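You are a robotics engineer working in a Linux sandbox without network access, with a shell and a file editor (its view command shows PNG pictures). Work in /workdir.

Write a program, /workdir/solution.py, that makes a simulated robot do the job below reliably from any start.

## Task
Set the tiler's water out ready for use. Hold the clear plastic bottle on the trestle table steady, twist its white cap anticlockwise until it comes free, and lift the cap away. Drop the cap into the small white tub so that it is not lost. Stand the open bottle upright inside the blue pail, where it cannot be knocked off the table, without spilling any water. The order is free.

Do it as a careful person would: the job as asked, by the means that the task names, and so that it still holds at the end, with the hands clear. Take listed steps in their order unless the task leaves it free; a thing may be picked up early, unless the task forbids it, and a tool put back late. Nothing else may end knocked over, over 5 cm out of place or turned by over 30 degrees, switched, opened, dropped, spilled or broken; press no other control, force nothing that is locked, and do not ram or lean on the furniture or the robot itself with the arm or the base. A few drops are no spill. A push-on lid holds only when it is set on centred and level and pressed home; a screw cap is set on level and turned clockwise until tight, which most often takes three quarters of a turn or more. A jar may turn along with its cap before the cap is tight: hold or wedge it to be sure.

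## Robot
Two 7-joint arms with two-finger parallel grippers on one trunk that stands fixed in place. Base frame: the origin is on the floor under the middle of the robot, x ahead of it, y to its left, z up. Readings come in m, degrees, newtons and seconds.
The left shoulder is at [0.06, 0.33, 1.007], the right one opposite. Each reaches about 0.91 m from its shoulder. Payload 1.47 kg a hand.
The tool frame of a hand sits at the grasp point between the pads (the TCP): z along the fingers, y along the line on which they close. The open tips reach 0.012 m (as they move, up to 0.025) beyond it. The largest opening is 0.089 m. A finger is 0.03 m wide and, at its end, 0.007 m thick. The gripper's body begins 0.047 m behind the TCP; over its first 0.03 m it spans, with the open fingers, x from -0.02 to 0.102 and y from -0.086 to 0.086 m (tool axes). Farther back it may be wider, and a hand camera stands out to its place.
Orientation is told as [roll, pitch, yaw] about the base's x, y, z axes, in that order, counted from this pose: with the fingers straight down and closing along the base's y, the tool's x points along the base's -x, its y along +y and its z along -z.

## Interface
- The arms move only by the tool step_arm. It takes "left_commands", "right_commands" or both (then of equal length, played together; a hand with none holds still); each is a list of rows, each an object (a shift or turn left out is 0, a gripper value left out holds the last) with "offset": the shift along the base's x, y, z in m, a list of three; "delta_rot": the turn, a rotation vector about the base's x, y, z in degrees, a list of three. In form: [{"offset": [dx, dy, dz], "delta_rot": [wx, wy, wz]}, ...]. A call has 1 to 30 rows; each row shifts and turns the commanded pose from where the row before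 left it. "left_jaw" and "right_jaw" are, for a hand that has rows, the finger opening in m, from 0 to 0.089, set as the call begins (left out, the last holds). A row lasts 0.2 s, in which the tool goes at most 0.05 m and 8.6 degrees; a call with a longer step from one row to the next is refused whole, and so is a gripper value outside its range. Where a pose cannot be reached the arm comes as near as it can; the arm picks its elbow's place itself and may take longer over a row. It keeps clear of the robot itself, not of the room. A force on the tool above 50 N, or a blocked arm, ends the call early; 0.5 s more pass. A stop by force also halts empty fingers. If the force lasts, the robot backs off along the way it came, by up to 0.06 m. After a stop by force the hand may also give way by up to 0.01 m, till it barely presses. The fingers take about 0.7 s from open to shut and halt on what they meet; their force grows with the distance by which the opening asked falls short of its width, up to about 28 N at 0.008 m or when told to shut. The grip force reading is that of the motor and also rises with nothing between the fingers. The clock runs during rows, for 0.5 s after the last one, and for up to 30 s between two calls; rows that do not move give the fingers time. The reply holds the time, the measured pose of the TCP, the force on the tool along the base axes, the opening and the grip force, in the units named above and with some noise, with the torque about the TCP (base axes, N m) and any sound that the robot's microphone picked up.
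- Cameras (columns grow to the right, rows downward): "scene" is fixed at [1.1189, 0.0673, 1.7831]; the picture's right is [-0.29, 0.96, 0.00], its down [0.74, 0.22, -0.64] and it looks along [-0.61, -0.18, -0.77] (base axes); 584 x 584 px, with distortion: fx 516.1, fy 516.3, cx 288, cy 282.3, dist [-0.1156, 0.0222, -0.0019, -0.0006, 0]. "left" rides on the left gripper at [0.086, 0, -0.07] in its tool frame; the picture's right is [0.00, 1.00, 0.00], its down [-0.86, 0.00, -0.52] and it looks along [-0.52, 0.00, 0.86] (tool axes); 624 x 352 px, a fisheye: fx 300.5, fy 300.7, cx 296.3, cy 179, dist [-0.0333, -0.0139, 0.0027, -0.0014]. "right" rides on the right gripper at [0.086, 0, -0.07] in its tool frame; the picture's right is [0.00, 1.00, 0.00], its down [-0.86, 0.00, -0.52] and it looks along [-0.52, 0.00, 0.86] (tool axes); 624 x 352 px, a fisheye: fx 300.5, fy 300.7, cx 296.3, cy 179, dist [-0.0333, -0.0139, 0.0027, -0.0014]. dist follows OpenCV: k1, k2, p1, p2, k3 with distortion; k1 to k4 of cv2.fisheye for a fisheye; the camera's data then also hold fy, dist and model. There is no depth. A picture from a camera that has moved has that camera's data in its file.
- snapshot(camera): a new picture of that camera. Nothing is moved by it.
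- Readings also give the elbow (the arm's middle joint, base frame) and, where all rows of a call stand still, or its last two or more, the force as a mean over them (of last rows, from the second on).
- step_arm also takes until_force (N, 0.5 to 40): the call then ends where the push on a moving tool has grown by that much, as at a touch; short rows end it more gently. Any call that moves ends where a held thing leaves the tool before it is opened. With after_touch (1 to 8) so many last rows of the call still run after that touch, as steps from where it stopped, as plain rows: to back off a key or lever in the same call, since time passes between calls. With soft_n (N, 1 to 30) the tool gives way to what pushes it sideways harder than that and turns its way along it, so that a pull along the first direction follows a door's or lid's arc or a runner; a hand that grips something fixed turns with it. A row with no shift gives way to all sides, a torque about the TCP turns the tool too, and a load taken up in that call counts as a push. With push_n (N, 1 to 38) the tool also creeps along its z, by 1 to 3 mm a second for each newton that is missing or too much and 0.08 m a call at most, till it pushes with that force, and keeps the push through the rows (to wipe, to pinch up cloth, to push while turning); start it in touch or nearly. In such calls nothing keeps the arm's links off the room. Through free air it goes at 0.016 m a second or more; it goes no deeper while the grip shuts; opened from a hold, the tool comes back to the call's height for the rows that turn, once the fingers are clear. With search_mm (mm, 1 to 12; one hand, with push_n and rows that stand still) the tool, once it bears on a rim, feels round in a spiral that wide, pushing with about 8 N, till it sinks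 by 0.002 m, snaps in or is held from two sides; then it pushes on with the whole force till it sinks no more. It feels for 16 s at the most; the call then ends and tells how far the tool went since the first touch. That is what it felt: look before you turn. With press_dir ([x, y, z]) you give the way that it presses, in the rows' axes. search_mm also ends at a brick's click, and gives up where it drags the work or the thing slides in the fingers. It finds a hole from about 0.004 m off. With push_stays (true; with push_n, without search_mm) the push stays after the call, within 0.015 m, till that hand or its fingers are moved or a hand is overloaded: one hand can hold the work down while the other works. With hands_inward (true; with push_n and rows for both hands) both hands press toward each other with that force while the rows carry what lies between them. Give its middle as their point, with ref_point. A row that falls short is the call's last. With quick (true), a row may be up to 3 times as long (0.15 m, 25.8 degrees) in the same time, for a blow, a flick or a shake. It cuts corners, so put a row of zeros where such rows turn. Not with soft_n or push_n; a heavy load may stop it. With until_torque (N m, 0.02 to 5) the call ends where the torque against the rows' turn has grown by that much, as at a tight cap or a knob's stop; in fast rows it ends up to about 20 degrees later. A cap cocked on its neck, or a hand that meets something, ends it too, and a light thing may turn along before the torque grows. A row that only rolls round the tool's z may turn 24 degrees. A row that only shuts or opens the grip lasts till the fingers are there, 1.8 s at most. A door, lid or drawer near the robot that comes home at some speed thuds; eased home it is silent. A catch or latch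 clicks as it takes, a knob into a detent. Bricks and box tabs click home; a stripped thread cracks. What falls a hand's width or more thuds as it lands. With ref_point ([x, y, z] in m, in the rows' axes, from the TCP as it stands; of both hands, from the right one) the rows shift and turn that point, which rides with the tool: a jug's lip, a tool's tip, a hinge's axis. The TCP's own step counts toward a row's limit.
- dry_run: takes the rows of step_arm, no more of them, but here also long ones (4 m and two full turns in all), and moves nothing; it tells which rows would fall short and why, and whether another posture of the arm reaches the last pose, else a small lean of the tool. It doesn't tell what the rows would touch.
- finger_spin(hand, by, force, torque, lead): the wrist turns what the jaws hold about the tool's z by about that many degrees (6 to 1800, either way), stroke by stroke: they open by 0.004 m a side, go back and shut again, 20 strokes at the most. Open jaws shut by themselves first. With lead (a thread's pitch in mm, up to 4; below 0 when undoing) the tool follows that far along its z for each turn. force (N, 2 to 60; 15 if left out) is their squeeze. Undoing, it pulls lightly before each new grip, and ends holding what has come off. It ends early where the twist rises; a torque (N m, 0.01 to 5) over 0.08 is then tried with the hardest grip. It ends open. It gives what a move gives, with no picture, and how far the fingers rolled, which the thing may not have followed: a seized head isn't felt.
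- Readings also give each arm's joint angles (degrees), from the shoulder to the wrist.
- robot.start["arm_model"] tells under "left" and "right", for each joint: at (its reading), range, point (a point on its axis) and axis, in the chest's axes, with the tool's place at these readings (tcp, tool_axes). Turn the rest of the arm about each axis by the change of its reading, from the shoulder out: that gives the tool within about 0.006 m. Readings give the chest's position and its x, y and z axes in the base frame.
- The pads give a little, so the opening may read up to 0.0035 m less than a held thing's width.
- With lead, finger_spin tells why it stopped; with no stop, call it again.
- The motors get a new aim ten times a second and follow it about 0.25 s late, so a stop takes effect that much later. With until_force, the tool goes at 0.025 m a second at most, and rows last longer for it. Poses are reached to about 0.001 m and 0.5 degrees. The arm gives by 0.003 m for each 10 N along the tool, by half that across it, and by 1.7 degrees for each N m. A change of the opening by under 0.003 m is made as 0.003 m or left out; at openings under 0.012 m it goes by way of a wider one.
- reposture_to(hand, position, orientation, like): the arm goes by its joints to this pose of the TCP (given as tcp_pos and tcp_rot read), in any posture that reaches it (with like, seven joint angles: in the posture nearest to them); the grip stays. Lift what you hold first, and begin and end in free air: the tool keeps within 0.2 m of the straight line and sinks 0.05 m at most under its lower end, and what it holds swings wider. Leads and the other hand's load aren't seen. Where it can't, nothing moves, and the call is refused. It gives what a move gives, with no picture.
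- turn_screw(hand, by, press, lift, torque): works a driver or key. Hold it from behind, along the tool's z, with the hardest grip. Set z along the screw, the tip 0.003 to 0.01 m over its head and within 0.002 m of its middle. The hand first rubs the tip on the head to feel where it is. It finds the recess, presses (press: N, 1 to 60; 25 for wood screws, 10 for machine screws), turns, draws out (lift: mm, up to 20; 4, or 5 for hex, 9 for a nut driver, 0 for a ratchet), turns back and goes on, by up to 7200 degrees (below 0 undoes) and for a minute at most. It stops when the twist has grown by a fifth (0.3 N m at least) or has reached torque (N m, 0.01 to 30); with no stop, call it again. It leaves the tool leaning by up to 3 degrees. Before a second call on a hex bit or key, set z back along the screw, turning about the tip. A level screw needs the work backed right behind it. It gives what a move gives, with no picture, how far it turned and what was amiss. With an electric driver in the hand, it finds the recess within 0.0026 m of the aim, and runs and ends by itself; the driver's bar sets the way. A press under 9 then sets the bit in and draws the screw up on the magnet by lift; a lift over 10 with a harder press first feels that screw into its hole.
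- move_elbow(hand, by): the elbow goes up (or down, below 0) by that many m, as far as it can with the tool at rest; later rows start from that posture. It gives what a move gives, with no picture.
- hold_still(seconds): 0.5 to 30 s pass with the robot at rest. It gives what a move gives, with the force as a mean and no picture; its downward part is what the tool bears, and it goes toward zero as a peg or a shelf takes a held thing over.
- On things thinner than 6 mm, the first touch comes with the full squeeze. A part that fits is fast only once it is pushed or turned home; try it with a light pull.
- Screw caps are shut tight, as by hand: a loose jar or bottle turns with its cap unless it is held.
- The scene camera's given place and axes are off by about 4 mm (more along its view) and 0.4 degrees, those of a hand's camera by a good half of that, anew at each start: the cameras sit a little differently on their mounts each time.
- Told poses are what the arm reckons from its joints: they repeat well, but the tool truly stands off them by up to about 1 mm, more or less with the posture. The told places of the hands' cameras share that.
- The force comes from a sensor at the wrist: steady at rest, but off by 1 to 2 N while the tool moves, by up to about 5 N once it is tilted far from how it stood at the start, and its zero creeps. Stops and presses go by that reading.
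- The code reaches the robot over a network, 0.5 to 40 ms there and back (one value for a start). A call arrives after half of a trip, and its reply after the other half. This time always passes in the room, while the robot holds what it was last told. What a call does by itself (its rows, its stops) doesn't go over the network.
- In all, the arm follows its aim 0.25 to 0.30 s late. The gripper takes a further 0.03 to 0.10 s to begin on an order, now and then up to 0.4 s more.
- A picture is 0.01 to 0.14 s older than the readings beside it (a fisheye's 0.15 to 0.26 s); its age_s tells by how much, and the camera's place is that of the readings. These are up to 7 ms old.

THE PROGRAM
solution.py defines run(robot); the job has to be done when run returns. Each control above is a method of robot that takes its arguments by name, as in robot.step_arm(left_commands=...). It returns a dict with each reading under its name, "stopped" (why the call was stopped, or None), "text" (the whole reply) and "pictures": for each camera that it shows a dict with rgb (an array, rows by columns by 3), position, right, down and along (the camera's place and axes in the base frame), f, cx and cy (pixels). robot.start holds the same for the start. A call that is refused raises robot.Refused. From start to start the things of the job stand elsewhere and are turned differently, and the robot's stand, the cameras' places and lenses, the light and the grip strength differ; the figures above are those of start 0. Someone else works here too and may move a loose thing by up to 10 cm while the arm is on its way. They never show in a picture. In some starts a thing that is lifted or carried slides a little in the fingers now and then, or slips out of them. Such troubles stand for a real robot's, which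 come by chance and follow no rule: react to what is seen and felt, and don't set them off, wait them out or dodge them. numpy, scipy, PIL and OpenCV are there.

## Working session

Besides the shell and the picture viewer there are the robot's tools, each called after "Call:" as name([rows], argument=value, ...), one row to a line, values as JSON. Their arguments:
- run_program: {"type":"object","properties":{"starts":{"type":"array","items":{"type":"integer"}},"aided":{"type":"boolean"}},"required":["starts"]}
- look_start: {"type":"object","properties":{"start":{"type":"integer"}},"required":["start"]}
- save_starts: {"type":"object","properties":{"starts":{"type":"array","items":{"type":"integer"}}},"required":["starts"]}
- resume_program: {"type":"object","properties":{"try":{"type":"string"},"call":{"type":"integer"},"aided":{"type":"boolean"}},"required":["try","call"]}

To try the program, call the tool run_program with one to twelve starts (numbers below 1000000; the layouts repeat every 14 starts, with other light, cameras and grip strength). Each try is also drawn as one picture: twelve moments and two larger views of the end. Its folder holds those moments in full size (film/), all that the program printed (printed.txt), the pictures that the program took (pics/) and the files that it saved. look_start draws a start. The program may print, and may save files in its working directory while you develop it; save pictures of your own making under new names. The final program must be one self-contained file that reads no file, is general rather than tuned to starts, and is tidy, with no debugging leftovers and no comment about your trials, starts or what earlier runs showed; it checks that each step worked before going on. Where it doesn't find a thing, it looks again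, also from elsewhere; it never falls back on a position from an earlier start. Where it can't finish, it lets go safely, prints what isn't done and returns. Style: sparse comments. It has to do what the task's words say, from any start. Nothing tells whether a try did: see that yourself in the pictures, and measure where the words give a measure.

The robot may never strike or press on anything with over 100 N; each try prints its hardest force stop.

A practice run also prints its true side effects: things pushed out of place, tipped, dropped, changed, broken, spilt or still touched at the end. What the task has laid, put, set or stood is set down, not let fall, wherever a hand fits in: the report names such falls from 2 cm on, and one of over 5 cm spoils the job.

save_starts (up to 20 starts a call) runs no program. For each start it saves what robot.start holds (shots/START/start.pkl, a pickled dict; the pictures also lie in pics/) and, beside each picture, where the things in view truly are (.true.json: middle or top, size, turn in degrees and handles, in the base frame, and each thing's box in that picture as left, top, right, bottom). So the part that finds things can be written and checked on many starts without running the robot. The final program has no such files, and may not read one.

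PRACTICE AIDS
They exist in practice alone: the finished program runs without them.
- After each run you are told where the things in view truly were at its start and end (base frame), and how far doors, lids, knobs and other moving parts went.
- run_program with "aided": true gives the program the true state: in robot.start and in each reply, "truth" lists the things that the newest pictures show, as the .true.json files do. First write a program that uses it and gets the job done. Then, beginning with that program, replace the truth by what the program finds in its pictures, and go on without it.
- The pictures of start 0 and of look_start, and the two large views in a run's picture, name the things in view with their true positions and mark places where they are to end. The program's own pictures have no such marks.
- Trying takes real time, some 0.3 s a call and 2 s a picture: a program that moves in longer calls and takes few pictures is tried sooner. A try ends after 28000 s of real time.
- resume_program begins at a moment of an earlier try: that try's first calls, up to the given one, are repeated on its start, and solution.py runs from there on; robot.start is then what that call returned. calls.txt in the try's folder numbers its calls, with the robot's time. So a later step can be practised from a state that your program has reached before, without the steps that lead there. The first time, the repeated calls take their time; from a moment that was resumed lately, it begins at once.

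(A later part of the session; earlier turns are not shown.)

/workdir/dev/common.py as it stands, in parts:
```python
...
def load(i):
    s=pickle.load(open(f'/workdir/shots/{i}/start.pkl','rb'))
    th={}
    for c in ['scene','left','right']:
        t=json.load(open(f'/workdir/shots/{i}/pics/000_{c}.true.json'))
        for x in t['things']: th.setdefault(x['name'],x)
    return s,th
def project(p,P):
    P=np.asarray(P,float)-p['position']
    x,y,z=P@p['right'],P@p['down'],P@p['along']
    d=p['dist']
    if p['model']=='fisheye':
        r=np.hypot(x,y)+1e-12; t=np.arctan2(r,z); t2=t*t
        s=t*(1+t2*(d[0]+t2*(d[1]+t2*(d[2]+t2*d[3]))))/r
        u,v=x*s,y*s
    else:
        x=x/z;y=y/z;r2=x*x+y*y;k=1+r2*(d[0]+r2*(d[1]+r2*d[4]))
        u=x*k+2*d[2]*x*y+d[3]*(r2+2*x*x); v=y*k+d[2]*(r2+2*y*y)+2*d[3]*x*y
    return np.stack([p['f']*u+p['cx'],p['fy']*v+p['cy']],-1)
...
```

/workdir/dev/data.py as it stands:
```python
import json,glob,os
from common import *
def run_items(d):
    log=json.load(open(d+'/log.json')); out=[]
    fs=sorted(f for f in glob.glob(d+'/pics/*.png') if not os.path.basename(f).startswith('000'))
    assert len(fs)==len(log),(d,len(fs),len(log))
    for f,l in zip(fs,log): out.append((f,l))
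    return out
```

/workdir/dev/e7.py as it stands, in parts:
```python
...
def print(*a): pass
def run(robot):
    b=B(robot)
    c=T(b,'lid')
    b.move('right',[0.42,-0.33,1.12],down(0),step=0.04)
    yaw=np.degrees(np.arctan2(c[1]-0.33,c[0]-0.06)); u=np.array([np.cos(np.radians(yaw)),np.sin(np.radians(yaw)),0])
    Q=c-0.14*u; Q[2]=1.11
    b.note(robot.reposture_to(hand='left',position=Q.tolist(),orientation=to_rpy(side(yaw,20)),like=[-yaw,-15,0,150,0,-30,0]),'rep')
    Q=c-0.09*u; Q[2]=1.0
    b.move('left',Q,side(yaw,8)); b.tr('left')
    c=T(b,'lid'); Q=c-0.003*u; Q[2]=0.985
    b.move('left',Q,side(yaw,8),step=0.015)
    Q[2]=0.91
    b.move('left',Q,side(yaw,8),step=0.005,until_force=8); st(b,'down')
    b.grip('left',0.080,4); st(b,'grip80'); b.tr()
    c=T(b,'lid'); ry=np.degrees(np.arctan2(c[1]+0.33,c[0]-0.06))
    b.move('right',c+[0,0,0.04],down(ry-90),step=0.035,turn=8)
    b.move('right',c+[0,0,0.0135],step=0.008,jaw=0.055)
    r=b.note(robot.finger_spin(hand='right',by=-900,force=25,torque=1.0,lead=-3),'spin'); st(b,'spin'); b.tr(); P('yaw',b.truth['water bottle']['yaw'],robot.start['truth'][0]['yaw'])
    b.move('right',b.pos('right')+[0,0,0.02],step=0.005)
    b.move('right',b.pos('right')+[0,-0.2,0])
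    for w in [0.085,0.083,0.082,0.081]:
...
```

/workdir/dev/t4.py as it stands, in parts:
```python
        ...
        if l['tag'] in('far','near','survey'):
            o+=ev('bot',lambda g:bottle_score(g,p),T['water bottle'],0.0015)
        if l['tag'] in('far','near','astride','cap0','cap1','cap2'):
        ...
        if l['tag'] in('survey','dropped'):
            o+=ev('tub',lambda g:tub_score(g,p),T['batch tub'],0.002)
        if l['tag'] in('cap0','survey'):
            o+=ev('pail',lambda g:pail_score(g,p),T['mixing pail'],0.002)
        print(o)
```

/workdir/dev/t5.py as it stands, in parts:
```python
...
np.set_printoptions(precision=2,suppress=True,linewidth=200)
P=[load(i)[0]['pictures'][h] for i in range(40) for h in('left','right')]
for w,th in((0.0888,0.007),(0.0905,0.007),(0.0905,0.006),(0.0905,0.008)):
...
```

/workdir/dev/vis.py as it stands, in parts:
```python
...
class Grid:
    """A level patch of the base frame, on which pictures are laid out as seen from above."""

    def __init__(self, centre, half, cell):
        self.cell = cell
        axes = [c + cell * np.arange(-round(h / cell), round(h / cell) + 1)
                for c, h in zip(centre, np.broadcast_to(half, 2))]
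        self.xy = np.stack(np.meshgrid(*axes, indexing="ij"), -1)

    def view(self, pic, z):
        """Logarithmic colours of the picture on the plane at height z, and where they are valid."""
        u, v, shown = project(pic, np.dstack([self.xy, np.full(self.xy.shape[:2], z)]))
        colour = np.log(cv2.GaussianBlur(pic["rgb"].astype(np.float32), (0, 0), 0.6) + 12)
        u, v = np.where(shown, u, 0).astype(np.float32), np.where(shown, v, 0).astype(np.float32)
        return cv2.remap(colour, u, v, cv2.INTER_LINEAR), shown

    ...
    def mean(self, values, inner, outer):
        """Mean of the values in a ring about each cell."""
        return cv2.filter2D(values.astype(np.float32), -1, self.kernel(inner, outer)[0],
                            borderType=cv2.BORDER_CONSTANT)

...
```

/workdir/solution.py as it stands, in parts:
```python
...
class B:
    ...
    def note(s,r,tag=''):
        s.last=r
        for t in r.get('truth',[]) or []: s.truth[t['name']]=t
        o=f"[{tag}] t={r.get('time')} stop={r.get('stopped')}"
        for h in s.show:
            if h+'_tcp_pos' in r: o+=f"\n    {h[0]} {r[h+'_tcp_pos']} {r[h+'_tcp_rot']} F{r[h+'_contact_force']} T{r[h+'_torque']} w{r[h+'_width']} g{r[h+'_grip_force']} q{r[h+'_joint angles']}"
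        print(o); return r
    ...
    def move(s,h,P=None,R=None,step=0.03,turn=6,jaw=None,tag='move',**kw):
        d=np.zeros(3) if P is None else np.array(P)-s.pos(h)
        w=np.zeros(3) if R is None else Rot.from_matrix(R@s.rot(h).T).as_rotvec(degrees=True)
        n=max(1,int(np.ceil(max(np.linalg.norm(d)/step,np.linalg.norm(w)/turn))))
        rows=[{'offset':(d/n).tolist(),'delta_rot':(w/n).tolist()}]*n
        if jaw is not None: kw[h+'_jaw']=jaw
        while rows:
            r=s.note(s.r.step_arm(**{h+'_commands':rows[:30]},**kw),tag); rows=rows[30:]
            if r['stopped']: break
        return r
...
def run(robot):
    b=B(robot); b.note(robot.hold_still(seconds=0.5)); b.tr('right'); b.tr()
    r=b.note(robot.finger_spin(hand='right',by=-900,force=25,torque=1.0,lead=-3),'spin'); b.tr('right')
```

```bash
cd /workdir/dev; cat > t6.py <<'E'
from data import *; from vis import *
import matplotlib; matplotlib.use('Agg'); import matplotlib.pyplot as plt
np.set_printoptions(precision=3,suppress=True,linewidth=200)
fig,ax=plt.subplots(7,2,figsize=(16,14))
for i in range(42):
    if i>=40: break
    s,th=load(i); b=th['water bottle']['centre']
    g=Grid((0.55,b[1]),(0.2,0.25),0.002); tot=0
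    for cam in('left','right'):
        c,shown=g.view(s['pictures'][cam],TABLE_Z)
        step=np.gradient(cv2.GaussianBlur(c,(0,0),1),axis=0)
        prof=np.linalg.norm(np.median(step,axis=1),axis=-1); tot=tot+prof
    ax[i%14%7,i%14//7].plot(g.xy[:,0,0],tot); ax[i%14%7,i%14//7].set_title(str(i%14))
    if i<14: print(i,[np.array(th[n]['centre'][:2]) for n in('batch tub','water bottle','mixing pail')])
plt.tight_layout(); plt.savefig('/tmp/e.png',dpi=80)
E
python3 t6.py
```

```text
Traceback (most recent call last):
  File "/workdir/dev/t6.py", line 2, in <module>
    import matplotlib; matplotlib.use('Agg'); import matplotlib.pyplot as plt
    ^^^^^^^^^^^^^^^^^
ModuleNotFoundError: No module named 'matplotlib'
```

View /tmp/e.png

```text
The path /tmp/e.png does not exist. Please provide a valid path.
```

```bash
cd /workdir/dev; cat > t6.py <<'E'
from data import *; from vis import *
np.set_printoptions(precision=3,suppress=True,linewidth=200)
for i in sorted(range(40),key=lambda i:i%14):
    s,th=load(i); b=th['water bottle']['centre']
    g=Grid((0.55,b[1]),(0.2,0.25),0.002); tot=0
    for cam in('left','right'):
        c,shown=g.view(s['pictures'][cam],TABLE_Z)
        step=np.gradient(cv2.GaussianBlur(c,(0,0),1),axis=0)
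        prof=np.linalg.norm(np.median(step,axis=1),axis=-1); tot=tot+prof
    x=g.xy[:,0,0]; pk=[k for k in range(1,len(x)-1) if tot[k]>=tot[k-1] and tot[k]>tot[k+1]]
    pk=sorted(pk,key=lambda k:-tot[k])[:4]
    print(i%14,i,' '.join(f'{x[k]:.3f}:{tot[k]:.3f}' for k in pk), [np.array(th[n]['centre'][:2]) for n in('batch tub','water bottle','mixing pail')] if i<14 else '')
E
python3 t6.py
```

```text
0 0 0.530:0.262 0.518:0.243 0.616:0.021 0.682:0.019 [array([ 0.609, -0.457]), array([ 0.605, -0.02 ]), array([0.599, 0.252])]
0 14 0.520:0.267 0.534:0.159 0.678:0.018 0.744:0.018 
0 28 0.522:0.296 0.534:0.283 0.622:0.021 0.556:0.021 
1 1 0.520:0.381 0.532:0.237 0.620:0.026 0.684:0.026 [array([ 0.647, -0.171]), array([0.615, 0.059]), array([0.637, 0.289])]
1 15 0.516:0.234 0.528:0.145 0.680:0.028 0.614:0.020 
1 29 0.516:0.267 0.528:0.170 0.678:0.026 0.744:0.024 
2 2 0.562:0.181 0.582:0.166 0.572:0.164 0.568:0.162 [array([ 0.652, -0.176]), array([0.653, 0.059]), array([0.671, 0.244])]
2 16 0.568:0.181 0.582:0.173 0.618:0.027 0.674:0.019 
2 30 0.562:0.260 0.578:0.178 0.616:0.033 0.660:0.018 
3 3 0.518:0.256 0.530:0.152 0.616:0.029 0.666:0.027 [array([ 0.606, -0.391]), array([ 0.619, -0.043]), array([0.64, 0.35])]
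3 17 0.520:0.186 0.532:0.117 0.622:0.023 0.616:0.022 
3 31 0.514:0.266 0.526:0.156 0.610:0.029 0.662:0.021 
4 4 0.566:0.174 0.582:0.096 0.730:0.020 0.620:0.018 [array([ 0.713, -0.237]), array([0.692, 0.004]), array([0.678, 0.209])]
4 18 0.566:0.199 0.578:0.141 0.728:0.021 0.666:0.021 
4 32 0.566:0.232 0.582:0.157 0.728:0.025 0.614:0.015 
5 5 0.518:0.236 0.530:0.173 0.618:0.031 0.566:0.021 [array([ 0.634, -0.285]), array([ 0.647, -0.023]), array([0.624, 0.207])]
5 19 0.516:0.171 0.532:0.112 0.622:0.019 0.732:0.018 
5 33 0.526:0.165 0.516:0.116 0.536:0.072 0.726:0.020 
6 6 0.564:0.300 0.580:0.193 0.616:0.021 0.554:0.018 [array([ 0.699, -0.354]), array([ 0.701, -0.057]), array([0.68 , 0.128])]
6 20 0.568:0.224 0.582:0.207 0.668:0.024 0.618:0.021 
6 34 0.562:0.316 0.578:0.218 0.612:0.021 0.664:0.017 
7 7 0.518:0.217 0.530:0.191 0.728:0.031 0.704:0.027 [array([ 0.607, -0.455]), array([ 0.664, -0.19 ]), array([ 0.632, -0.007])]
7 21 0.516:0.223 0.530:0.181 0.730:0.027 0.726:0.026 
7 35 0.516:0.242 0.530:0.210 0.732:0.033 0.708:0.023 
8 8 0.518:0.204 0.528:0.154 0.616:0.036 0.680:0.024 [array([ 0.639, -0.361]), array([ 0.598, -0.16 ]), array([0.638, 0.183])]
8 22 0.514:0.330 0.528:0.262 0.696:0.029 0.614:0.026 
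8 36 0.512:0.111 0.532:0.097 0.524:0.093 0.614:0.024 
9 9 0.466:0.250 0.478:0.145 0.742:0.032 0.634:0.020 [array([ 0.605, -0.39 ]), array([ 0.574, -0.076]), array([0.602, 0.122])]
9 23 0.466:0.299 0.478:0.204 0.638:0.023 0.586:0.022 
9 37 0.470:0.306 0.480:0.276 0.742:0.022 0.634:0.021 
10 10 0.518:0.193 0.532:0.132 0.568:0.032 0.728:0.031 [array([ 0.623, -0.263]), array([ 0.652, -0.06 ]), array([0.627, 0.163])]
10 24 0.516:0.295 0.528:0.173 0.564:0.033 0.728:0.029 
10 38 0.518:0.247 0.530:0.190 0.568:0.028 0.728:0.024 
11 11 0.516:0.204 0.530:0.152 0.682:0.027 0.614:0.024 [array([ 0.655, -0.37 ]), array([ 0.597, -0.099]), array([0.641, 0.128])]
11 25 0.520:0.267 0.532:0.199 0.686:0.026 0.616:0.022 
11 39 0.516:0.266 0.528:0.201 0.614:0.022 0.636:0.019 
12 12 0.516:0.233 0.528:0.107 0.616:0.027 0.734:0.020 [array([ 0.67, -0.27]), array([0.689, 0.028]), array([0.609, 0.201])]
12 26 0.516:0.248 0.530:0.149 0.616:0.025 0.664:0.018 
13 13 0.470:0.234 0.480:0.201 0.658:0.025 0.678:0.024 [array([ 0.57 , -0.356]), array([ 0.612, -0.102]), array([0.568, 0.119])]
13 27 0.466:0.191 0.476:0.185 0.562:0.029 0.652:0.025 
```

```bash
cd /workdir/dev; python3 - <<'E'
from common import *
s,_=load(0); print(s['arm_model']['right']['range']); print(s.keys()); print({k:type(v) for k,v in s['pictures']['left'].items()})
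E
cat > main.py <<'E'
"""Open the water bottle, drop its cap into the tub and stand the bottle in the pail.

The left hand holds the bottle from the side; the right hand works from above.
"""

from collections import namedtuple
from functools import partial

import cv2
import numpy as np
from scipy.ndimage import maximum_filter
from scipy.spatial.transform import Rotation

# Lengths are in m, angles in degrees, forces in N. Heights count from the table top.
TABLE_Z = 0.725
BOTTLE_R, BOTTLE_H = 0.0445, 0.316
LABEL_EDGES, LABEL_GREEN = (0.114, 0.141, 0.175, 0.182), 0.128
CAP_R, CAP_H = 0.016, 0.013
TUB_R, TUB_H = 0.0665, 0.076
PAIL_R, PAIL_H = 0.0835, 0.130
FLOOR_H = 0.004

LEFT_SHOULDER, RIGHT_SHOULDER = np.array([0.06, 0.33]), np.array([0.06, -0.33])
CAP_REACH = 0.615  # how far out the right hand can point straight down above the cap
WIDE_OPEN = 0.089
LEAST_SQUEEZE, TIGHTEST_JAW = 10.0, 0.072  # the thin bottle cracks in a hard grip
OVER_CAP = BOTTLE_H + 0.052

Stance = namedtuple("Stance", "back height dip")
FAR = Stance(0.14, 0.385, 20)
NEAR = Stance(0.09, 0.275, 8)
ASTRIDE = Stance(0.004, 0.26, 8)
GRIP = Stance(0.004, 0.175, 8)
LOW_CARRY = GRIP._replace(height=GRIP.height + 0.014)
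HIGH_CARRY = GRIP._replace(height=GRIP.height + PAIL_H + 0.04)


class Setback(Exception):
    """A step did not work out."""


# Geometry

def distance(a, b):
    return np.linalg.norm(np.subtract(a, b), axis=-1)


def bearing(origin, target):
    dx, dy = target - origin
    return np.degrees(np.arctan2(dy, dx))


def heading(yaw):
    return np.array([np.cos(np.radians(yaw)), np.sin(np.radians(yaw))])


def at(place, height):
    return np.append(place, TABLE_Z + height)


def turned(roll, pitch, yaw):
    return Rotation.from_euler("xyz", [roll, pitch, yaw], degrees=True)


def side_pose(place, yaw, stance):
    return at(place - stance.back * heading(yaw), stance.height), turned(0, 90 - stance.dip, yaw + 180)


def top_pose(place, height, twist=-25):
    return at(place, height), turned(0, 0, bearing(RIGHT_SHOULDER, place) + twist)


def within_reach(place):
    return RIGHT_SHOULDER + (place - RIGHT_SHOULDER) * min(1, CAP_REACH / distance(place, RIGHT_SHOULDER))


# Seeing

def ramp(values, low, high):
    return np.clip((values - low) / (high - low), 0, 1)


def sample(picture, points):
    """Logarithmic colours at a 2-D array of base-frame points, and which of them are in view."""
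    x, y, z = ((points - picture["position"]) @ np.asarray(picture[k]) for k in ("right", "down", "along"))
    k = picture["dist"]
    if picture["model"] == "fisheye":
        r = np.hypot(x, y) + 1e-9
        t = np.arctan2(r, z)
        s = t * np.polyval([k[3], k[2], k[1], k[0], 1], t * t) / r
        u, v, ahead = x * s, y * s, t < 1.05
    else:
        x, y = x / np.maximum(z, 1e-3), y / np.maximum(z, 1e-3)
        r2 = x * x + y * y
        s = np.polyval([k[4], k[1], k[0], 1], r2)
        u = x * s + 2 * k[2] * x * y + k[3] * (r2 + 2 * x * x)
        v = y * s + 2 * k[3] * x * y + k[2] * (r2 + 2 * y * y)
        ahead = r2 < 1.2
    u, v = picture["f"] * u + picture["cx"], picture["fy"] * v + picture["cy"]
    rows, columns = picture["rgb"].shape[:2]
    shown = ahead & (u > 1) & (u < columns - 2) & (v > 1) & (v < rows - 2)
    colour = np.log(cv2.GaussianBlur(picture["rgb"].astype(np.float32), (0, 0), 0.6) + 12)
    u, v = (np.where(shown, c, 0).astype(np.float32) for c in (u, v))
    return cv2.remap(colour, u, v, cv2.INTER_LINEAR), shown


class Grid:
    """A level patch of the base frame, on which pictures are laid out as seen from above."""

    def __init__(self, centre, half, cell):
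        self.cell = cell
        axes = [c + cell * np.arange(-round(h / cell), round(h / cell) + 1)
                for c, h in zip(centre, np.broadcast_to(half, 2))]
        self.xy = np.stack(np.meshgrid(*axes, indexing="ij"), -1)

    def view(self, picture, height):
        return sample(picture, np.dstack([self.xy, np.full(self.xy.shape[:2], TABLE_Z + height)]))

    def ring(self, inner, outer):
        n = int(outer / self.cell) + 2
        x, y = np.mgrid[-n:n + 1, -n:n + 1] * self.cell
        r = np.hypot(x, y)
        weight = np.clip(np.minimum(r - inner, outer - r) / self.cell + 1, 0, 1)
        return weight / weight.sum(), np.arctan2(y, x)

    def mean(self, values, inner, outer):
        """Mean of the values in a ring about each cell."""
        return cv2.filter2D(values.astype(np.float32), -1, self.ring(inner, outer)[0],
                            borderType=cv2.BORDER_CONSTANT)

    def circle(self, view, radius):
        """For each cell, the share of a circle about it that runs along edges."""
        colour, shown = view
        gx, gy = np.gradient(cv2.GaussianBlur(colour, (0, 0), 0.8), axis=(0, 1))
        scale = cv2.erode(shown.astype(np.uint8), np.ones((7, 7))) / ((gx * gx + gy * gy).sum(-1) + 0.003)
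        weight, angle = self.ring(radius, radius)
        terms = ((gx * gx - gy * gy, np.cos(2 * angle)), (2 * gx * gy, np.sin(2 * angle)))
        return sum(cv2.filter2D((term.sum(-1) * scale).astype(np.float32), -1, weight * wave,
                                borderType=cv2.BORDER_CONSTANT) for term, wave in terms)

    def peak(self, score):
        top = np.unravel_index(np.argmax(score), score.shape)
        close = distance(self.xy, self.xy[top]) < 3.5 * self.cell
        weight = (np.maximum(score - 0.85 * score[top], 0) + 1e-9) * close
        return np.tensordot(weight, self.xy, 2) / weight.sum(), score[top]


def pale(view):
    colour, shown = view
    return ramp(np.ptp(colour, axis=-1), 0.45, 0.3) * ramp(colour.mean(-1), 3.7, 4.1) * shown


def bottle_score(grid, picture, foot=0.0):
    edges = np.mean([grid.circle(grid.view(picture, foot + h), BOTTLE_R) for h in LABEL_EDGES], axis=0)
    colour, shown = grid.view(picture, foot + LABEL_GREEN)
    green = ramp(colour[..., 1] - colour[..., [0, 2]].max(-1), 0.04, 0.16) * shown
    return edges * ramp(grid.mean(green, BOTTLE_R, BOTTLE_R), 0.05, 0.3)


def pail_score(grid, picture):
    colour, shown = view = grid.view(picture, PAIL_H)
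    blue = ramp(colour[..., 2] - colour[..., 0], 0.1, 0.35) * shown
    return grid.circle(view, PAIL_R) * ramp(grid.mean(blue, 0.8 * PAIL_R, 0.95 * PAIL_R), 0.2, 0.65)


def tub_score(grid, picture):
    view = grid.view(picture, TUB_H)
    return grid.circle(view, TUB_R) * ramp(grid.mean(pale(view), 0.75 * TUB_R, 0.95 * TUB_R), 0.2, 0.6)


def cap_score(grid, picture, top):
    view = grid.view(picture, top)
    return grid.circle(view, CAP_R) * ramp(grid.mean(pale(view), 0, 0.85 * CAP_R), 0.2, 0.6)


Thing = namedtuple("Thing", "name score least cell radius")
BOTTLE = Thing("bottle", bottle_score, 0.22, 0.002, BOTTLE_R)
PAIL = Thing("pail", pail_score, 0.35, 0.002, PAIL_R)
TUB = Thing("tub", tub_score, 0.38, 0.002, TUB_R)
CAP = Thing("cap", partial(cap_score, top=BOTTLE_H), 0.4, 0.0007, CAP_R)
BOTTLE_IN_PAIL = BOTTLE._replace(score=partial(bottle_score, foot=FLOOR_H))
CAP_IN_TUB = Thing("cap", partial(cap_score, top=FLOOR_H + CAP_H), 0.5, 0.001, CAP_R)


def search(thing, pictures, centre=(0.65, -0.05), spread=(0.25, 0.6)):
    """Where the pictures agree on a thing, as told by the nearest camera that shows it; else None."""
    grid = Grid(centre, np.add(spread, thing.radius + 5 * thing.cell), thing.cell)
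    allowed = (np.abs(grid.xy - centre) <= spread).all(-1)
    scores = [thing.score(grid, picture) * allowed for picture in pictures]
    size = round(0.04 / thing.cell)
    votes = sum(maximum_filter(score, size) for score in scores)
    agreed = maximum_filter(votes, size) >= votes.max()
    sightings = [(*grid.peak(score * agreed), picture["position"]) for score, picture in zip(scores, pictures)]
    sightings.sort(key=lambda sighting: distance(at(sighting[0], 0), sighting[2]))
    return next((place for place, score, _ in sightings if score >= thing.least), None)


def front_edge(pictures, bottle):
    """The x of the table's front edge before the bottle, or None."""
    grid = Grid(bottle - [0.2, 0], (0.18, 0.2), 0.002)
    views = (cv2.GaussianBlur(grid.view(picture, 0)[0], (0, 0), 1) for picture in pictures)
    step = sum(np.linalg.norm(np.median(np.gradient(view, axis=0), axis=1), axis=-1) for view in views)
    if step.max() < 0.06:
        return None
    return grid.xy[np.flatnonzero(step > 0.45 * step.max())[-1], 0, 0] - grid.cell


def finger_outline():
    """Tool-frame points just inside and just outside the edges of the wide open fingers."""
    along = np.linspace(0, 1, 12)[:, None]
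    pairs = []
    for side in (-1, 1):
        pad, back = side * 0.0453, side * 0.0533
        for start, end, outward in (([-0.012, pad, 0.012], [0.012, pad, 0.012], [0, 0, 0.001]),
                                    ([-0.015, pad, -0.018], [-0.015, pad, 0.009], [-0.0015, 0, 0]),
                                    ([0.015, back, -0.012], [0.015, back, 0.009], [0, side * 0.0007, 0])):
            line = (1 - along) * start + along * end
            pairs.append([line - outward, line + outward])
    return np.concatenate(pairs, axis=1)


# Moving

class Station:
    """The robot with its latest readings."""

    def __init__(self, robot):
        self.robot = robot
        self.readings = dict(robot.start)
        self.left, self.right = Arm(self, "left"), Arm(self, "right")

    def call(self, control, **arguments):
        """Run a control, make sure that the hands keep their loads, and tell why it stopped."""
        try:
            reply = getattr(self.robot, control)(**arguments)
        except self.robot.Refused as refusal:
            raise Setback(f"{control} was refused: {refusal}") from None
        self.readings.update(reply)
        for arm in (self.left, self.right):
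            if arm.load and not arm.pinches():
                lost, arm.load = arm.load, None
                raise Setback(f"the {lost} slipped from the fingers")
        return reply["stopped"] or ""

    def picture(self, camera):
        return self.robot.snapshot(camera=camera)["pictures"][camera]


class Arm:
    def __init__(self, station, name):
        self.station, self.name = station, name
        self.load = None
        self.jaw = WIDE_OPEN
        self.camera_shift = np.zeros(3)

    def read(self, reading):
        return np.array(self.station.readings[f"{self.name}_{reading}"])

    @property
    def position(self):
        return self.read("tcp_pos")

    @property
    def height(self):
        return self.position[2] - TABLE_Z

    @property
    def rotation(self):
        return turned(*self.read("tcp_rot"))

    @property
    def axes(self):
        return self.rotation.as_matrix() * [-1, 1, -1]

    def pinches(self):
        return self.read("grip_force") > 2.5 and self.read("width") > 0.008

    def step(self, rows, **options):
        return self.station.call("step_arm", **{f"{self.name}_commands": rows}, **options)

    def move(self, position, rotation=None, pace=0.03, touch=None):
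        """Go straight to a pose, by pace m a row. With touch, tell whether that force ended the move."""
        rotation = self.rotation if rotation is None else rotation
        options = {"until_force": touch} if touch else {}
        for _ in range(6):
            shift = position - self.position
            turn = (rotation * self.rotation.inv()).as_rotvec(degrees=True)
            count = int(max(np.linalg.norm(shift) / pace, np.linalg.norm(turn) / min(8, 200 * pace))) + 1
            row = {"offset": (shift / count).tolist(), "delta_rot": (turn / count).tolist()}
            stopped = self.step([row] * min(count, 30), **options)
            if touch and "as was asked" in stopped:
                return True
            if stopped and "left the tool" not in stopped:
                raise Setback(stopped)
            if not stopped and count <= 30 and distance(position, self.position) < 0.004:
                return False
        raise Setback(f"the {self.name} hand does not reach its aim")

    def rise(self, height, **options):
        if self.height < height - 0.002:
            return self.move(at(self.position[:2], height), **options)
        return False

    def set_jaw(self, opening):
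        self.jaw = opening
        self.step([{"offset": [0, 0, 0]}] * 3, **{f"{self.name}_jaw": opening})

    def settle(self):
        self.station.call("hold_still", seconds=0.5)

    def look(self):
        self.settle()
        picture = self.station.picture(self.name)
        return {**picture, "position": picture["position"] + self.axes @ self.camera_shift}

    def calibrate(self):
        """Find how the camera sits on its mount from where the open fingers appear."""
        picture, outline = self.look(), finger_outline()
        best = np.zeros(3)
        for step, n in ((0.001, 9), (0.0003, 4)):
            shifts = best + step * np.mgrid[-n:n + 1, -n:n + 1, -n:n + 1].reshape(3, -1).T
            inside, outside = (sample(picture, (points - shifts[:, None]) @ self.axes.T + self.position)[0].max(-1)
                               for points in outline)
            contrast = np.tanh(2 * (outside - inside)).mean(1)
            best = shifts[np.argmax(contrast)]
        if contrast.max() > 0.3:
            self.camera_shift = self.camera_shift + best


# The job

RIGHT_LOOKOUTS = ((at([0.42, -0.33], 0.395), turned(0, 0, -10)),
                  (at([0.42, -0.36], 0.47), turned(30, 0, -10)),
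                  (at([0.44, -0.48], 0.42), turned(0, 0, -35)))
LEFT_LOOKOUT = at([0.36, 0.15], 0.48), turned(0, 0, 0)


class Job:
    def __init__(self, robot):
        self.station = Station(robot)
        self.left, self.right = self.station.left, self.station.right
        self.places = {}
        self.edge = None
        self.prepared = self.opened = self.cap_in_tub = self.bottle_in_pail = False

    bottle = property(lambda self: self.places["bottle"])
    tub = property(lambda self: self.places["tub"])
    pail = property(lambda self: self.places["pail"])

    def work(self):
        """Do what is left of the job, from whatever state a setback has left."""
        if self.prepared:
            self.withdraw_right()
            self.withdraw_left()
        else:
            self.prepare()
        self.survey()
        if not self.opened:
            self.take_bottle()
            self.bring_within_reach()
            self.unscrew()
        if self.right.load:
            self.drop_cap()
        if not self.bottle_in_pail:
            self.take_bottle()
            self.stand_in_pail()
        if not self.cap_in_tub:
            self.pick_up_cap()
            self.drop_cap()
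        self.withdraw_right()

    def prepare(self):
        for arm, lookout in ((self.right, RIGHT_LOOKOUTS[0]), (self.left, LEFT_LOOKOUT)):
            arm.move(*lookout)
            arm.set_jaw(WIDE_OPEN)
            arm.calibrate()
        self.prepared = True

    def survey(self):
        """Find the things and the table's edge, from further lookouts if one of them is hidden."""
        missing = [TUB, PAIL] if self.left.load or self.bottle_in_pail else [TUB, PAIL, BOTTLE]
        pictures = [self.station.picture("scene"), self.left.look()]
        for lookout in [None] if self.right.load else RIGHT_LOOKOUTS:
            if lookout:
                self.right.move(*lookout)
            pictures.append(self.right.look())
            for thing in list(missing):
                place = search(thing, pictures)
                if place is not None:
                    self.places[thing.name] = place
                    missing.remove(thing)
            if self.edge is None and BOTTLE not in missing:
                self.edge = front_edge(pictures[1:], self.bottle)
            if not missing and self.edge is not None:
                break
        self.withdraw_right()
        for thing in missing:
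            if thing is BOTTLE or thing.name not in self.places:
                raise Setback(f"the {thing.name} is not to be seen")
        if self.edge is None:
            self.edge = min(place[0] for place in self.places.values()) - BOTTLE_R

    def update(self, thing, picture):
        """Note a thing's place anew; tell how far it has moved, or None if it is not seen."""
        before = self.places[thing.name]
        place = search(thing, [picture], before, 0.13)
        if place is None:
            return None
        self.places[thing.name] = place
        return distance(place, before)

    def confirm(self, thing, arm, tolerance):
        moved = self.update(thing, arm.look())
        if moved is None or moved > tolerance:
            raise Setback(f"the {thing.name} is not where it was")

    # The bottle

    def grip_yaw(self, place):
        """The way of the left fingers at a place, turned so that the wrist passes the pail."""
        straight = min(bearing(LEFT_SHOULDER, place), -15)
        yaws = straight + np.arange(0, 45, 5)
        return next((yaw for yaw in yaws if distance(place - 0.25 * heading(yaw), self.pail) > 0.15), straight)

    def pose(self, place, stance):
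        return side_pose(place, self.grip_yaw(place), stance)

    def take_bottle(self):
        if self.left.load:
            return
        position, rotation = self.pose(self.bottle, FAR)
        stopped = self.station.call("reposture_to", hand="left", position=position.tolist(),
                                    orientation=rotation.as_euler("xyz", degrees=True).tolist(),
                                    like=[-float(self.grip_yaw(self.bottle)), -15, 0, 150, 0, -30, 0])
        if stopped:
            raise Setback(stopped)
        self.confirm(BOTTLE, self.left, 0.03)
        self.left.move(*self.pose(self.bottle, NEAR))
        self.confirm(BOTTLE, self.left, 0.012)
        self.left.move(*self.pose(self.bottle, ASTRIDE), pace=0.015)
        if not self.opened and search(CAP, [self.left.look()], self.bottle, 0.008) is None:
            raise Setback("the bottle is not between the fingers")
        if self.left.move(*self.pose(self.bottle, GRIP), pace=0.005, touch=8):
            raise Setback("a finger came down on the bottle")
        self.left.set_jaw(0.078)
        self.firm_up()
        if not self.left.pinches():
            raise Setback("the fingers missed the bottle")
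        self.left.load = "bottle"

    def firm_up(self):
        while self.left.read("grip_force") < LEAST_SQUEEZE and self.left.jaw > TIGHTEST_JAW + 0.001:
            self.left.set_jaw(self.left.jaw - 0.0031)

    def carry(self, place, stance):
        self.firm_up()
        self.left.rise(stance.height, pace=0.012)
        self.left.move(*self.pose(place, stance), pace=0.015)
        self.places["bottle"] = place

    def set_down(self, floor):
        """Lower the bottle till something bears it; tell how far above the floor that was."""
        self.left.settle()
        hanging = self.left.read("contact_force")[2]
        lowest = at(self.left.position[:2], floor + GRIP.height - 0.012)
        for _ in range(4):
            if not self.left.move(lowest, pace=0.005, touch=4):
                break
            for _ in range(4):
                if self.left.read("contact_force")[2] > hanging + 4.5:
                    return self.left.height - GRIP.height - floor
                self.left.step([{"offset": [0, 0, -0.001]}])
        raise Setback("the bottle found nothing to stand on")

    def free_spot(self, tub_gap, reach=np.inf):
        """The nearest place for the bottle on the table, between tub and pail and within a reach."""
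        xy = Grid(self.bottle, 0.3, 0.002).xy
        x, y = xy[..., 0], xy[..., 1]
        shortfalls = ((800, self.edge + 0.05 - x),
                      (1500, distance(xy, RIGHT_SHOULDER) - reach),
                      (1500, x - max(self.bottle[0], self.edge + 0.08)),
                      (20000, self.tub[1] - y),
                      (20000, tub_gap - distance(xy, self.tub)),
                      (20000, BOTTLE_R + PAIL_R + 0.02 - distance(xy, self.pail)))
        cost = distance(xy, self.bottle) + sum(weight * np.maximum(lack, 0) ** 2 for weight, lack in shortfalls)
        return xy[np.unravel_index(np.argmin(cost), cost.shape)]

    def shift_bottle(self, spot):
        """Stand the held bottle on a spot of the table; tell whether it sits in the fingers as before."""
        if distance(spot, self.bottle) < 0.004 and self.left.height < GRIP.height + 0.004:
            return True
        way = np.linspace(self.bottle, spot, 30)
        gap = min(distance(way, self.tub).min() - TUB_R, distance(way, self.pail).min() - PAIL_R) - BOTTLE_R
        self.carry(spot, LOW_CARRY if gap > 0.008 else HIGH_CARRY)
        return abs(self.set_down(0)) < 0.004

    def bring_within_reach(self):
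        picture = self.right.look()
        self.update(TUB, picture)
        self.update(PAIL, picture)
        if not self.shift_bottle(self.free_spot(BOTTLE_R + TUB_R + 0.016, CAP_REACH)):
            self.left.load = None
            raise Setback("the bottle slid in the fingers")

    def watch_pail(self):
        """Look at the pail past the left hand; tell how far it is from the bottle."""
        for offset, roll in (([-0.09, -0.30], 45), ([-0.02, -0.27], 35)):
            self.right.move(at(self.bottle + offset, 0.38), turned(roll, 0, -10))
            if self.update(PAIL, self.right.look()) is not None:
                return distance(self.pail, self.bottle)
        raise Setback("the pail is not where it was")

    def stand_in_pail(self):
        for _ in range(5):
            self.carry(self.pail, HIGH_CARRY)
            if self.watch_pail() < 0.008 and self.set_down(FLOOR_H) < 0.045 and self.watch_pail() < 0.03:
                break
        else:
            raise Setback("the bottle does not go into the pail")
        self.left.load = None
        self.withdraw_left()
        picture = self.left.look()
        self.update(PAIL, picture)
        if self.update(BOTTLE_IN_PAIL, picture) is None or distance(self.bottle, self.pail) > 0.04:
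            raise Setback("the bottle is not seen upright in the pail")
        self.bottle_in_pail = True

    def withdraw_left(self):
        """Open the left hand, unless it has a load, and take it off the bottle over the tapering neck."""
        if self.left.load or self.left.axes[2, 2] < -0.7:
            return
        if self.left.jaw < WIDE_OPEN:
            self.left.set_jaw(WIDE_OPEN)
        elif self.left.height > FAR.height - 0.01:
            return
        yaw = bearing(np.zeros(2), self.left.axes[:2, 2])
        place = self.left.position[:2]
        self.left.move(at(place - 0.003 * heading(yaw), max(self.left.height, ASTRIDE.height)), pace=0.008)
        self.left.move(at(place - NEAR.back * heading(yaw), max(self.left.height, NEAR.height)), pace=0.02)
        self.left.move(*side_pose(place, yaw, FAR))

    # The cap

    def unscrew(self):
        sightings = []
        for twist in (-25, -115):
            self.right.move(*top_pose(self.bottle, OVER_CAP, twist), pace=0.04)
            sightings.append(search(CAP, [self.right.look()], self.bottle, 0.012))
        sightings = [place for place in sightings if place is not None]
        if not sightings or distance(sightings[0], sightings[-1]) > 0.006:
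            self.left.load = None
            raise Setback("the cap is not above the held bottle")
        cap = np.mean(sightings, axis=0)
        self.right.set_jaw(0.06)
        self.right.move(at(cap, BOTTLE_H + 0.03))
        if self.right.move(at(cap, BOTTLE_H + 0.007), pace=0.005, touch=4):
            raise Setback("a finger came down on the cap")
        self.firm_up()
        self.right.jaw = 0
        stopped = self.station.call("finger_spin", hand="right", by=-900, force=25, torque=1.0, lead=-3)
        if not self.right.pinches() or self.right.rise(BOTTLE_H + 0.042, pace=0.004, touch=6):
            raise Setback(f"the cap has not come free ({stopped or 'no stop'})")
        self.opened = True
        self.right.load = "cap"

    def drop_cap(self):
        self.right.move(*top_pose(within_reach(self.tub), BOTTLE_H + 0.042))
        self.confirm(TUB, self.right, 0.04)
        if not self.bottle_in_pail and distance(self.tub, self.bottle) < 0.18:
            self.take_bottle()
            self.shift_bottle(self.free_spot(0.19))
        self.right.move(*top_pose(self.tub, TUB_H + 0.08))
        self.confirm(TUB, self.right, 0.015)
        if self.right.move(at(self.tub, 0.053), pace=0.005, touch=5) and self.right.height > TUB_H - 0.01:
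            raise Setback("the hand came down on the tub's rim")
        self.right.load = None
        self.right.set_jaw(0.05)
        self.right.rise(TUB_H + 0.08)
        self.cap_in_tub = self.sees_cap_in_tub()
        if not self.cap_in_tub:
            raise Setback("the cap is not seen in the tub")
        self.withdraw_right()

    def sees_cap_in_tub(self):
        for ahead in (0, 0.04, 0.08):
            self.right.move(*top_pose(self.tub + ahead * heading(bearing(RIGHT_SHOULDER, self.tub) - 25), TUB_H + 0.08))
            cap = search(CAP_IN_TUB, [self.right.look()], self.tub, 0.045)
            if cap is not None:
                return True
        return False

    def pick_up_cap(self):
        raise Setback("the cap is lost")

    def withdraw_right(self):
        """Take the right hand up, and back to its lookout unless it has a load."""
        place = self.right.position[:2]
        if not self.right.load and self.right.jaw < 0.05:
            self.right.set_jaw(0.05)
        self.right.rise(0.2)
        if self.right.height < BOTTLE_H + 0.04:
            self.right.move(at(within_reach(place), BOTTLE_H + 0.042))
        while self.right.read("joint angles")[6] > -60:
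            self.right.move(self.right.position, turned(0, 0, 60) * self.right.rotation)
        if not self.right.load and distance(self.right.position, RIGHT_LOOKOUTS[0][0]) > 0.01:
            self.right.move(*RIGHT_LOOKOUTS[0])
            self.right.set_jaw(WIDE_OPEN)

    # Giving up

    def put_cap_down(self):
        if self.right.load:
            self.right.move(at(self.right.position[:2], 0.028), pace=0.005, touch=4)
            self.right.load = None

    def put_bottle_down(self):
        if self.left.load:
            self.shift_bottle(self.free_spot(BOTTLE_R + TUB_R + 0.016))
            self.left.load = None

    def let_go(self):
        for step in (self.put_cap_down, self.withdraw_right, self.put_bottle_down, self.withdraw_left):
            try:
                step()
            except Setback as setback:
                print(f"While letting go: {setback}.")

    def undone(self):
        parts = (("the cap is not off", self.opened), ("the cap is not in the tub", self.cap_in_tub),
                 ("the bottle is not in the pail", self.bottle_in_pail))
        return [part for part, done in parts if not done]


def run(robot):
    job = Job(robot)
    for _ in range(10):
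        try:
            job.work()
            print("Done: the cap is in the tub and the open bottle stands in the pail.")
            return
        except Setback as setback:
            print(f"Setback: {setback}.")
    job.let_go()
    print("Not done:", "; ".join(job.undone()) or "the hands are not withdrawn")
E
cat > dbg.py <<'E'


# ---- development wrapper
import json as _json, sys as _sys
_run, _search = run, search
_T = {}
_NAMES = {"bottle": "water bottle", "tub": "batch tub", "pail": "mixing pail", "cap": "lid"}
np.set_printoptions(precision=4, suppress=True, linewidth=200)
def _who():
    f = _sys._getframe(2); names = []
    while f:
        if isinstance(f.f_locals.get("self"), Job) and f.f_code.co_name not in ("work", "<listcomp>"): names.append(f.f_code.co_name)
        f = f.f_back
    return ">".join(names[::-1])
class _Proxy:
    def __init__(s, r): s.r = r; s.start = r.start; s.Refused = r.Refused; s.n = 0; s.note(r.start)
    def note(s, r):
        for t in r.get("truth") or []:
            o = _T.get(t["name"]); _T[t["name"]] = t
            if o and t["name"] in _NAMES.values() and distance(o["centre"], t["centre"]) > 0.006: print("      TRUE", t["name"], o["centre"], "->", t["centre"], "tilt", t.get("tilt"))
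    def __getattr__(s, name):
        def f(**k):
            r = getattr(s.r, name)(**k); s.n += 1; s.note(r)
            if name in ("snapshot", "hold_still"):
                if name == "snapshot": print(f"  #{s.n} snap {k['camera']}")
                return r
            h = k.get("hand") or ("left" if "left_commands" in k else "right"); o = "right" if h == "left" else "left"
            print(f"#{s.n} t={r['time']} {_who()} {name if name != 'step_arm' else ''} {h[0]} {r[h+'_tcp_pos']} {r[h+'_tcp_rot']} F{r[h+'_contact_force']} w{r[h+'_width']} g{r[h+'_grip_force']} q{[round(a) for a in r[h+'_joint angles']]} | F{r[o+'_contact_force']} g{r[o+'_grip_force']}" + (f" STOP {r['stopped'][:110]}" if r["stopped"] else "") + (f" HEARD {r['heard']}" if r.get("heard") else ""))
            return r
        return f
def search(thing, pictures, *a):
    best = []
    def score(g, p):
        s = thing.score(g, p); best.append(s); return s
    place = _search(thing._replace(score=score), pictures, *a)
    t = _T.get(_NAMES[thing.name])
    print(f"    see {thing.name} {place} max {[round(float(s.max()), 2) for s in best]}" + (f" err {np.round((place - t['centre'][:2]) * 1000, 1)}" if t and place is not None else ""))
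    return place
_Job = Job
def run(robot):
    jobs = []
    init = Job.__init__
    def spy(self, r): init(self, r); jobs.append(self)
    Job.__init__ = spy
    _run(_Proxy(robot))
    j = jobs[0]; print("edge", j.edge, "cal", j.left.camera_shift * 1000, j.right.camera_shift * 1000)
E
cat main.py dbg.py > ../solution.py; python3 -c "import sys; sys.path.insert(0,'..'); import solution"
```

```text
[[-175.0, 175.0], [-116.0, 118.0], [-175.0, 175.0], [-3.0, 181.0], [-175.0, 175.0], [-95.0, 178.0], [-175.0, 175.0]]
dict_keys(['stopped', 'text', 'time', 'left_tcp_pos', 'left_tcp_rot', 'left_contact_force', 'left_torque', 'left_width', 'left_grip_force', 'left_joint angles', 'left_elbow', 'right_tcp_pos', 'right_tcp_rot', 'right_contact_force', 'right_torque', 'right_width', 'right_grip_force', 'right_joint angles', 'right_elbow', 'chest position', 'chest axes', 'pictures', 'arm_model'])
{'position': <class 'numpy.ndarray'>, 'right': <class 'numpy.ndarray'>, 'down': <class 'numpy.ndarray'>, 'along': <class 'numpy.ndarray'>, 'f': <class 'float'>, 'cx': <class 'float'>, 'cy': <class 'float'>, 'fy': <class 'float'>, 'dist': <class 'numpy.ndarray'>, 'model': <class 'str'>, 'age_s': <class 'float'>, 'rgb': <class 'numpy.ndarray'>}
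```

Call:
run_program(starts=[16], aided=true)

```text
start 16: the program ran to its end; ended at 339 s after 335 calls; force stops 0; side effects: none; picture: runs/013_start16/film.png
truly, at the start (base frame, m): water bottle middle [0.653, 0.059, 0.881], turned -178.0 degrees; lid middle [0.653, 0.059, 1.035], turned -178.0 degrees; batch tub middle [0.652, -0.176, 0.763], turned 36.0 degrees; mixing pail middle [0.671, 0.244, 0.79], turned -113.0 degrees
truly, at the end (base frame, m): water bottle middle [0.668, 0.239, 0.885], turned -178.0 degrees; lid middle [0.646, -0.191, 0.735], turned -111.0 degrees; batch tub middle [0.652, -0.176, 0.763], turned 36.0 degrees; mixing pail middle [0.671, 0.244, 0.79], turned -113.0 degrees
truly, parts that move: breaker lever turns from 0 (shut) to 9 (open) degrees: -0 at the start, -0 to -0 on the way, -0 at the end; nipper handle turns from 0 (shut) to 12 (open) degrees: -0 at the start, -0 to -0 on the way, -0 at the end
OP stopped in row 26 (left hand): the force on the tool changed by as much as was asked; the commanded pose now l
#315 t=318.7 stand_in_pail>set_down  l [0.6669, 0.2395, 0.914] [-0.2, 82.1, 165.1] F[0.9, 1.0, -1.2] w0.0785 g10.6 q[9, 40, -6, 130, -11, -73, 6] | F[-1.4, 0.2, 1.0] g0.0
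#316 t=319.4 stand_in_pail>watch_pail  r [0.5791, -0.061, 1.1047] [45.1, 0.1, -10.1] F[-1.3, 0.4, 1.1] w0.0888 g0.0 q[21, 5, -7, 102, 48, 62, -175] | F[1.0, 1.1, -1.0] g9.9
  #318 snap right
    see pail [0.661  0.2233] max [0.42] err [-10.  -20.7]
#319 t=322.2 stand_in_pail>withdraw_left  l [0.6667, 0.2389, 0.914] [-0.8, 82.1, 164.4] F[-0.1, 0.1, 0.6] w0.0883 g0.1 q[9, 40, -6, 130, -11, -73, 6] | F[-1.2, 0.3, 1.0] g0.0
#320 t=324.6 stand_in_pail>withdraw_left  l [0.6636, 0.2402, 0.9843] [-0.9, 82.0, 164.4] F[-0.2, 0.3, 0.6] w0.0883 g0.1 q[9, 27, -6, 135, -13, -65, 7] | F[-1.2, 0.4, 1.1] g0.0
#321 t=326.1 stand_in_pail>withdraw_left  l [0.579, 0.2617, 1.0001] [-1.0, 82.1, 164.2] F[-0.3, 0.2, 0.7] w0.0883 g0.1 q[7, 15, -8, 153, -16, -71, 5] | F[-1.2, 0.5, 1.2] g0.1
#322 t=327.7 stand_in_pail>withdraw_left  l [0.5317, 0.2744, 1.11] [0.7, 70.0, 166.0] F[0.0, 0.0, 0.4] w0.0883 g0.2 q[12, -26, -20, 155, -45, -23, 28] | F[-1.4, 0.1, 1.0] g0.0
  #324 snap left
    see pail [0.6748 0.244 ] max [0.71] err [3.8 0. ]
    see bottle None max [0.18]
Setback: the bottle is not seen upright in the pail.
#325 t=331.6 withdraw_right  r [0.4201, -0.3295, 1.12] [-0.1, -0.1, -9.8] F[-0.4, 0.6, -0.1] w0.0888 g0.1 q[12, -22, -9, 113, -4, 89, -167] | F[-0.1, 0.2, 0.3] g0.0
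#326 t=332.8 withdraw_right  r [0.4201, -0.3294, 1.1201] [-0.1, -0.1, -9.8] F[-0.5, 0.5, -0.1] w0.0888 g0.1 q[12, -22, -9, 113, -4, 89, -167] | F[0.0, 0.1, 0.3] g0.0
  #327 snap scene
  #329 snap left
#330 t=334.6 survey  r [0.4202, -0.3294, 1.1201] [-0.1, -0.1, -9.8] F[-0.5, 0.7, -0.2] w0.0888 g0.2 q[12, -22, -9, 113, -4, 89, -167] | F[0.0, 0.3, 0.3] g0.1
  #332 snap right
    see tub [ 0.6513 -0.1774] max [0.89, 0.68, 0.86] err [-0.7 -1.4]
    see pail [0.6746 0.2443] max [0.63, 0.71, 0.42] err [3.6 0.3]
    see bottle [0.6704 0.2426] max [0.63, 0.14, 0.36] err [2.4 3.6]
#333 t=338.3 take_bottle reposture_to l [0.5354, 0.2786, 1.1097] [-0.1, 70.0, 165.0] F[-0.2, 0.0, 0.8] w0.0883 g0.0 q[37, -32, -29, 158, 6, -19, -21] | F[-0.7, 0.4, -0.2] g0.2
  #335 snap left
    see bottle None max [0.14]
Setback: the bottle is not where it was.
Not done: the bottle is not in the pail
edge 0.5803675751803175 cal [-0.3 -1.  -2.3] [2.7 0.3 0. ]
```

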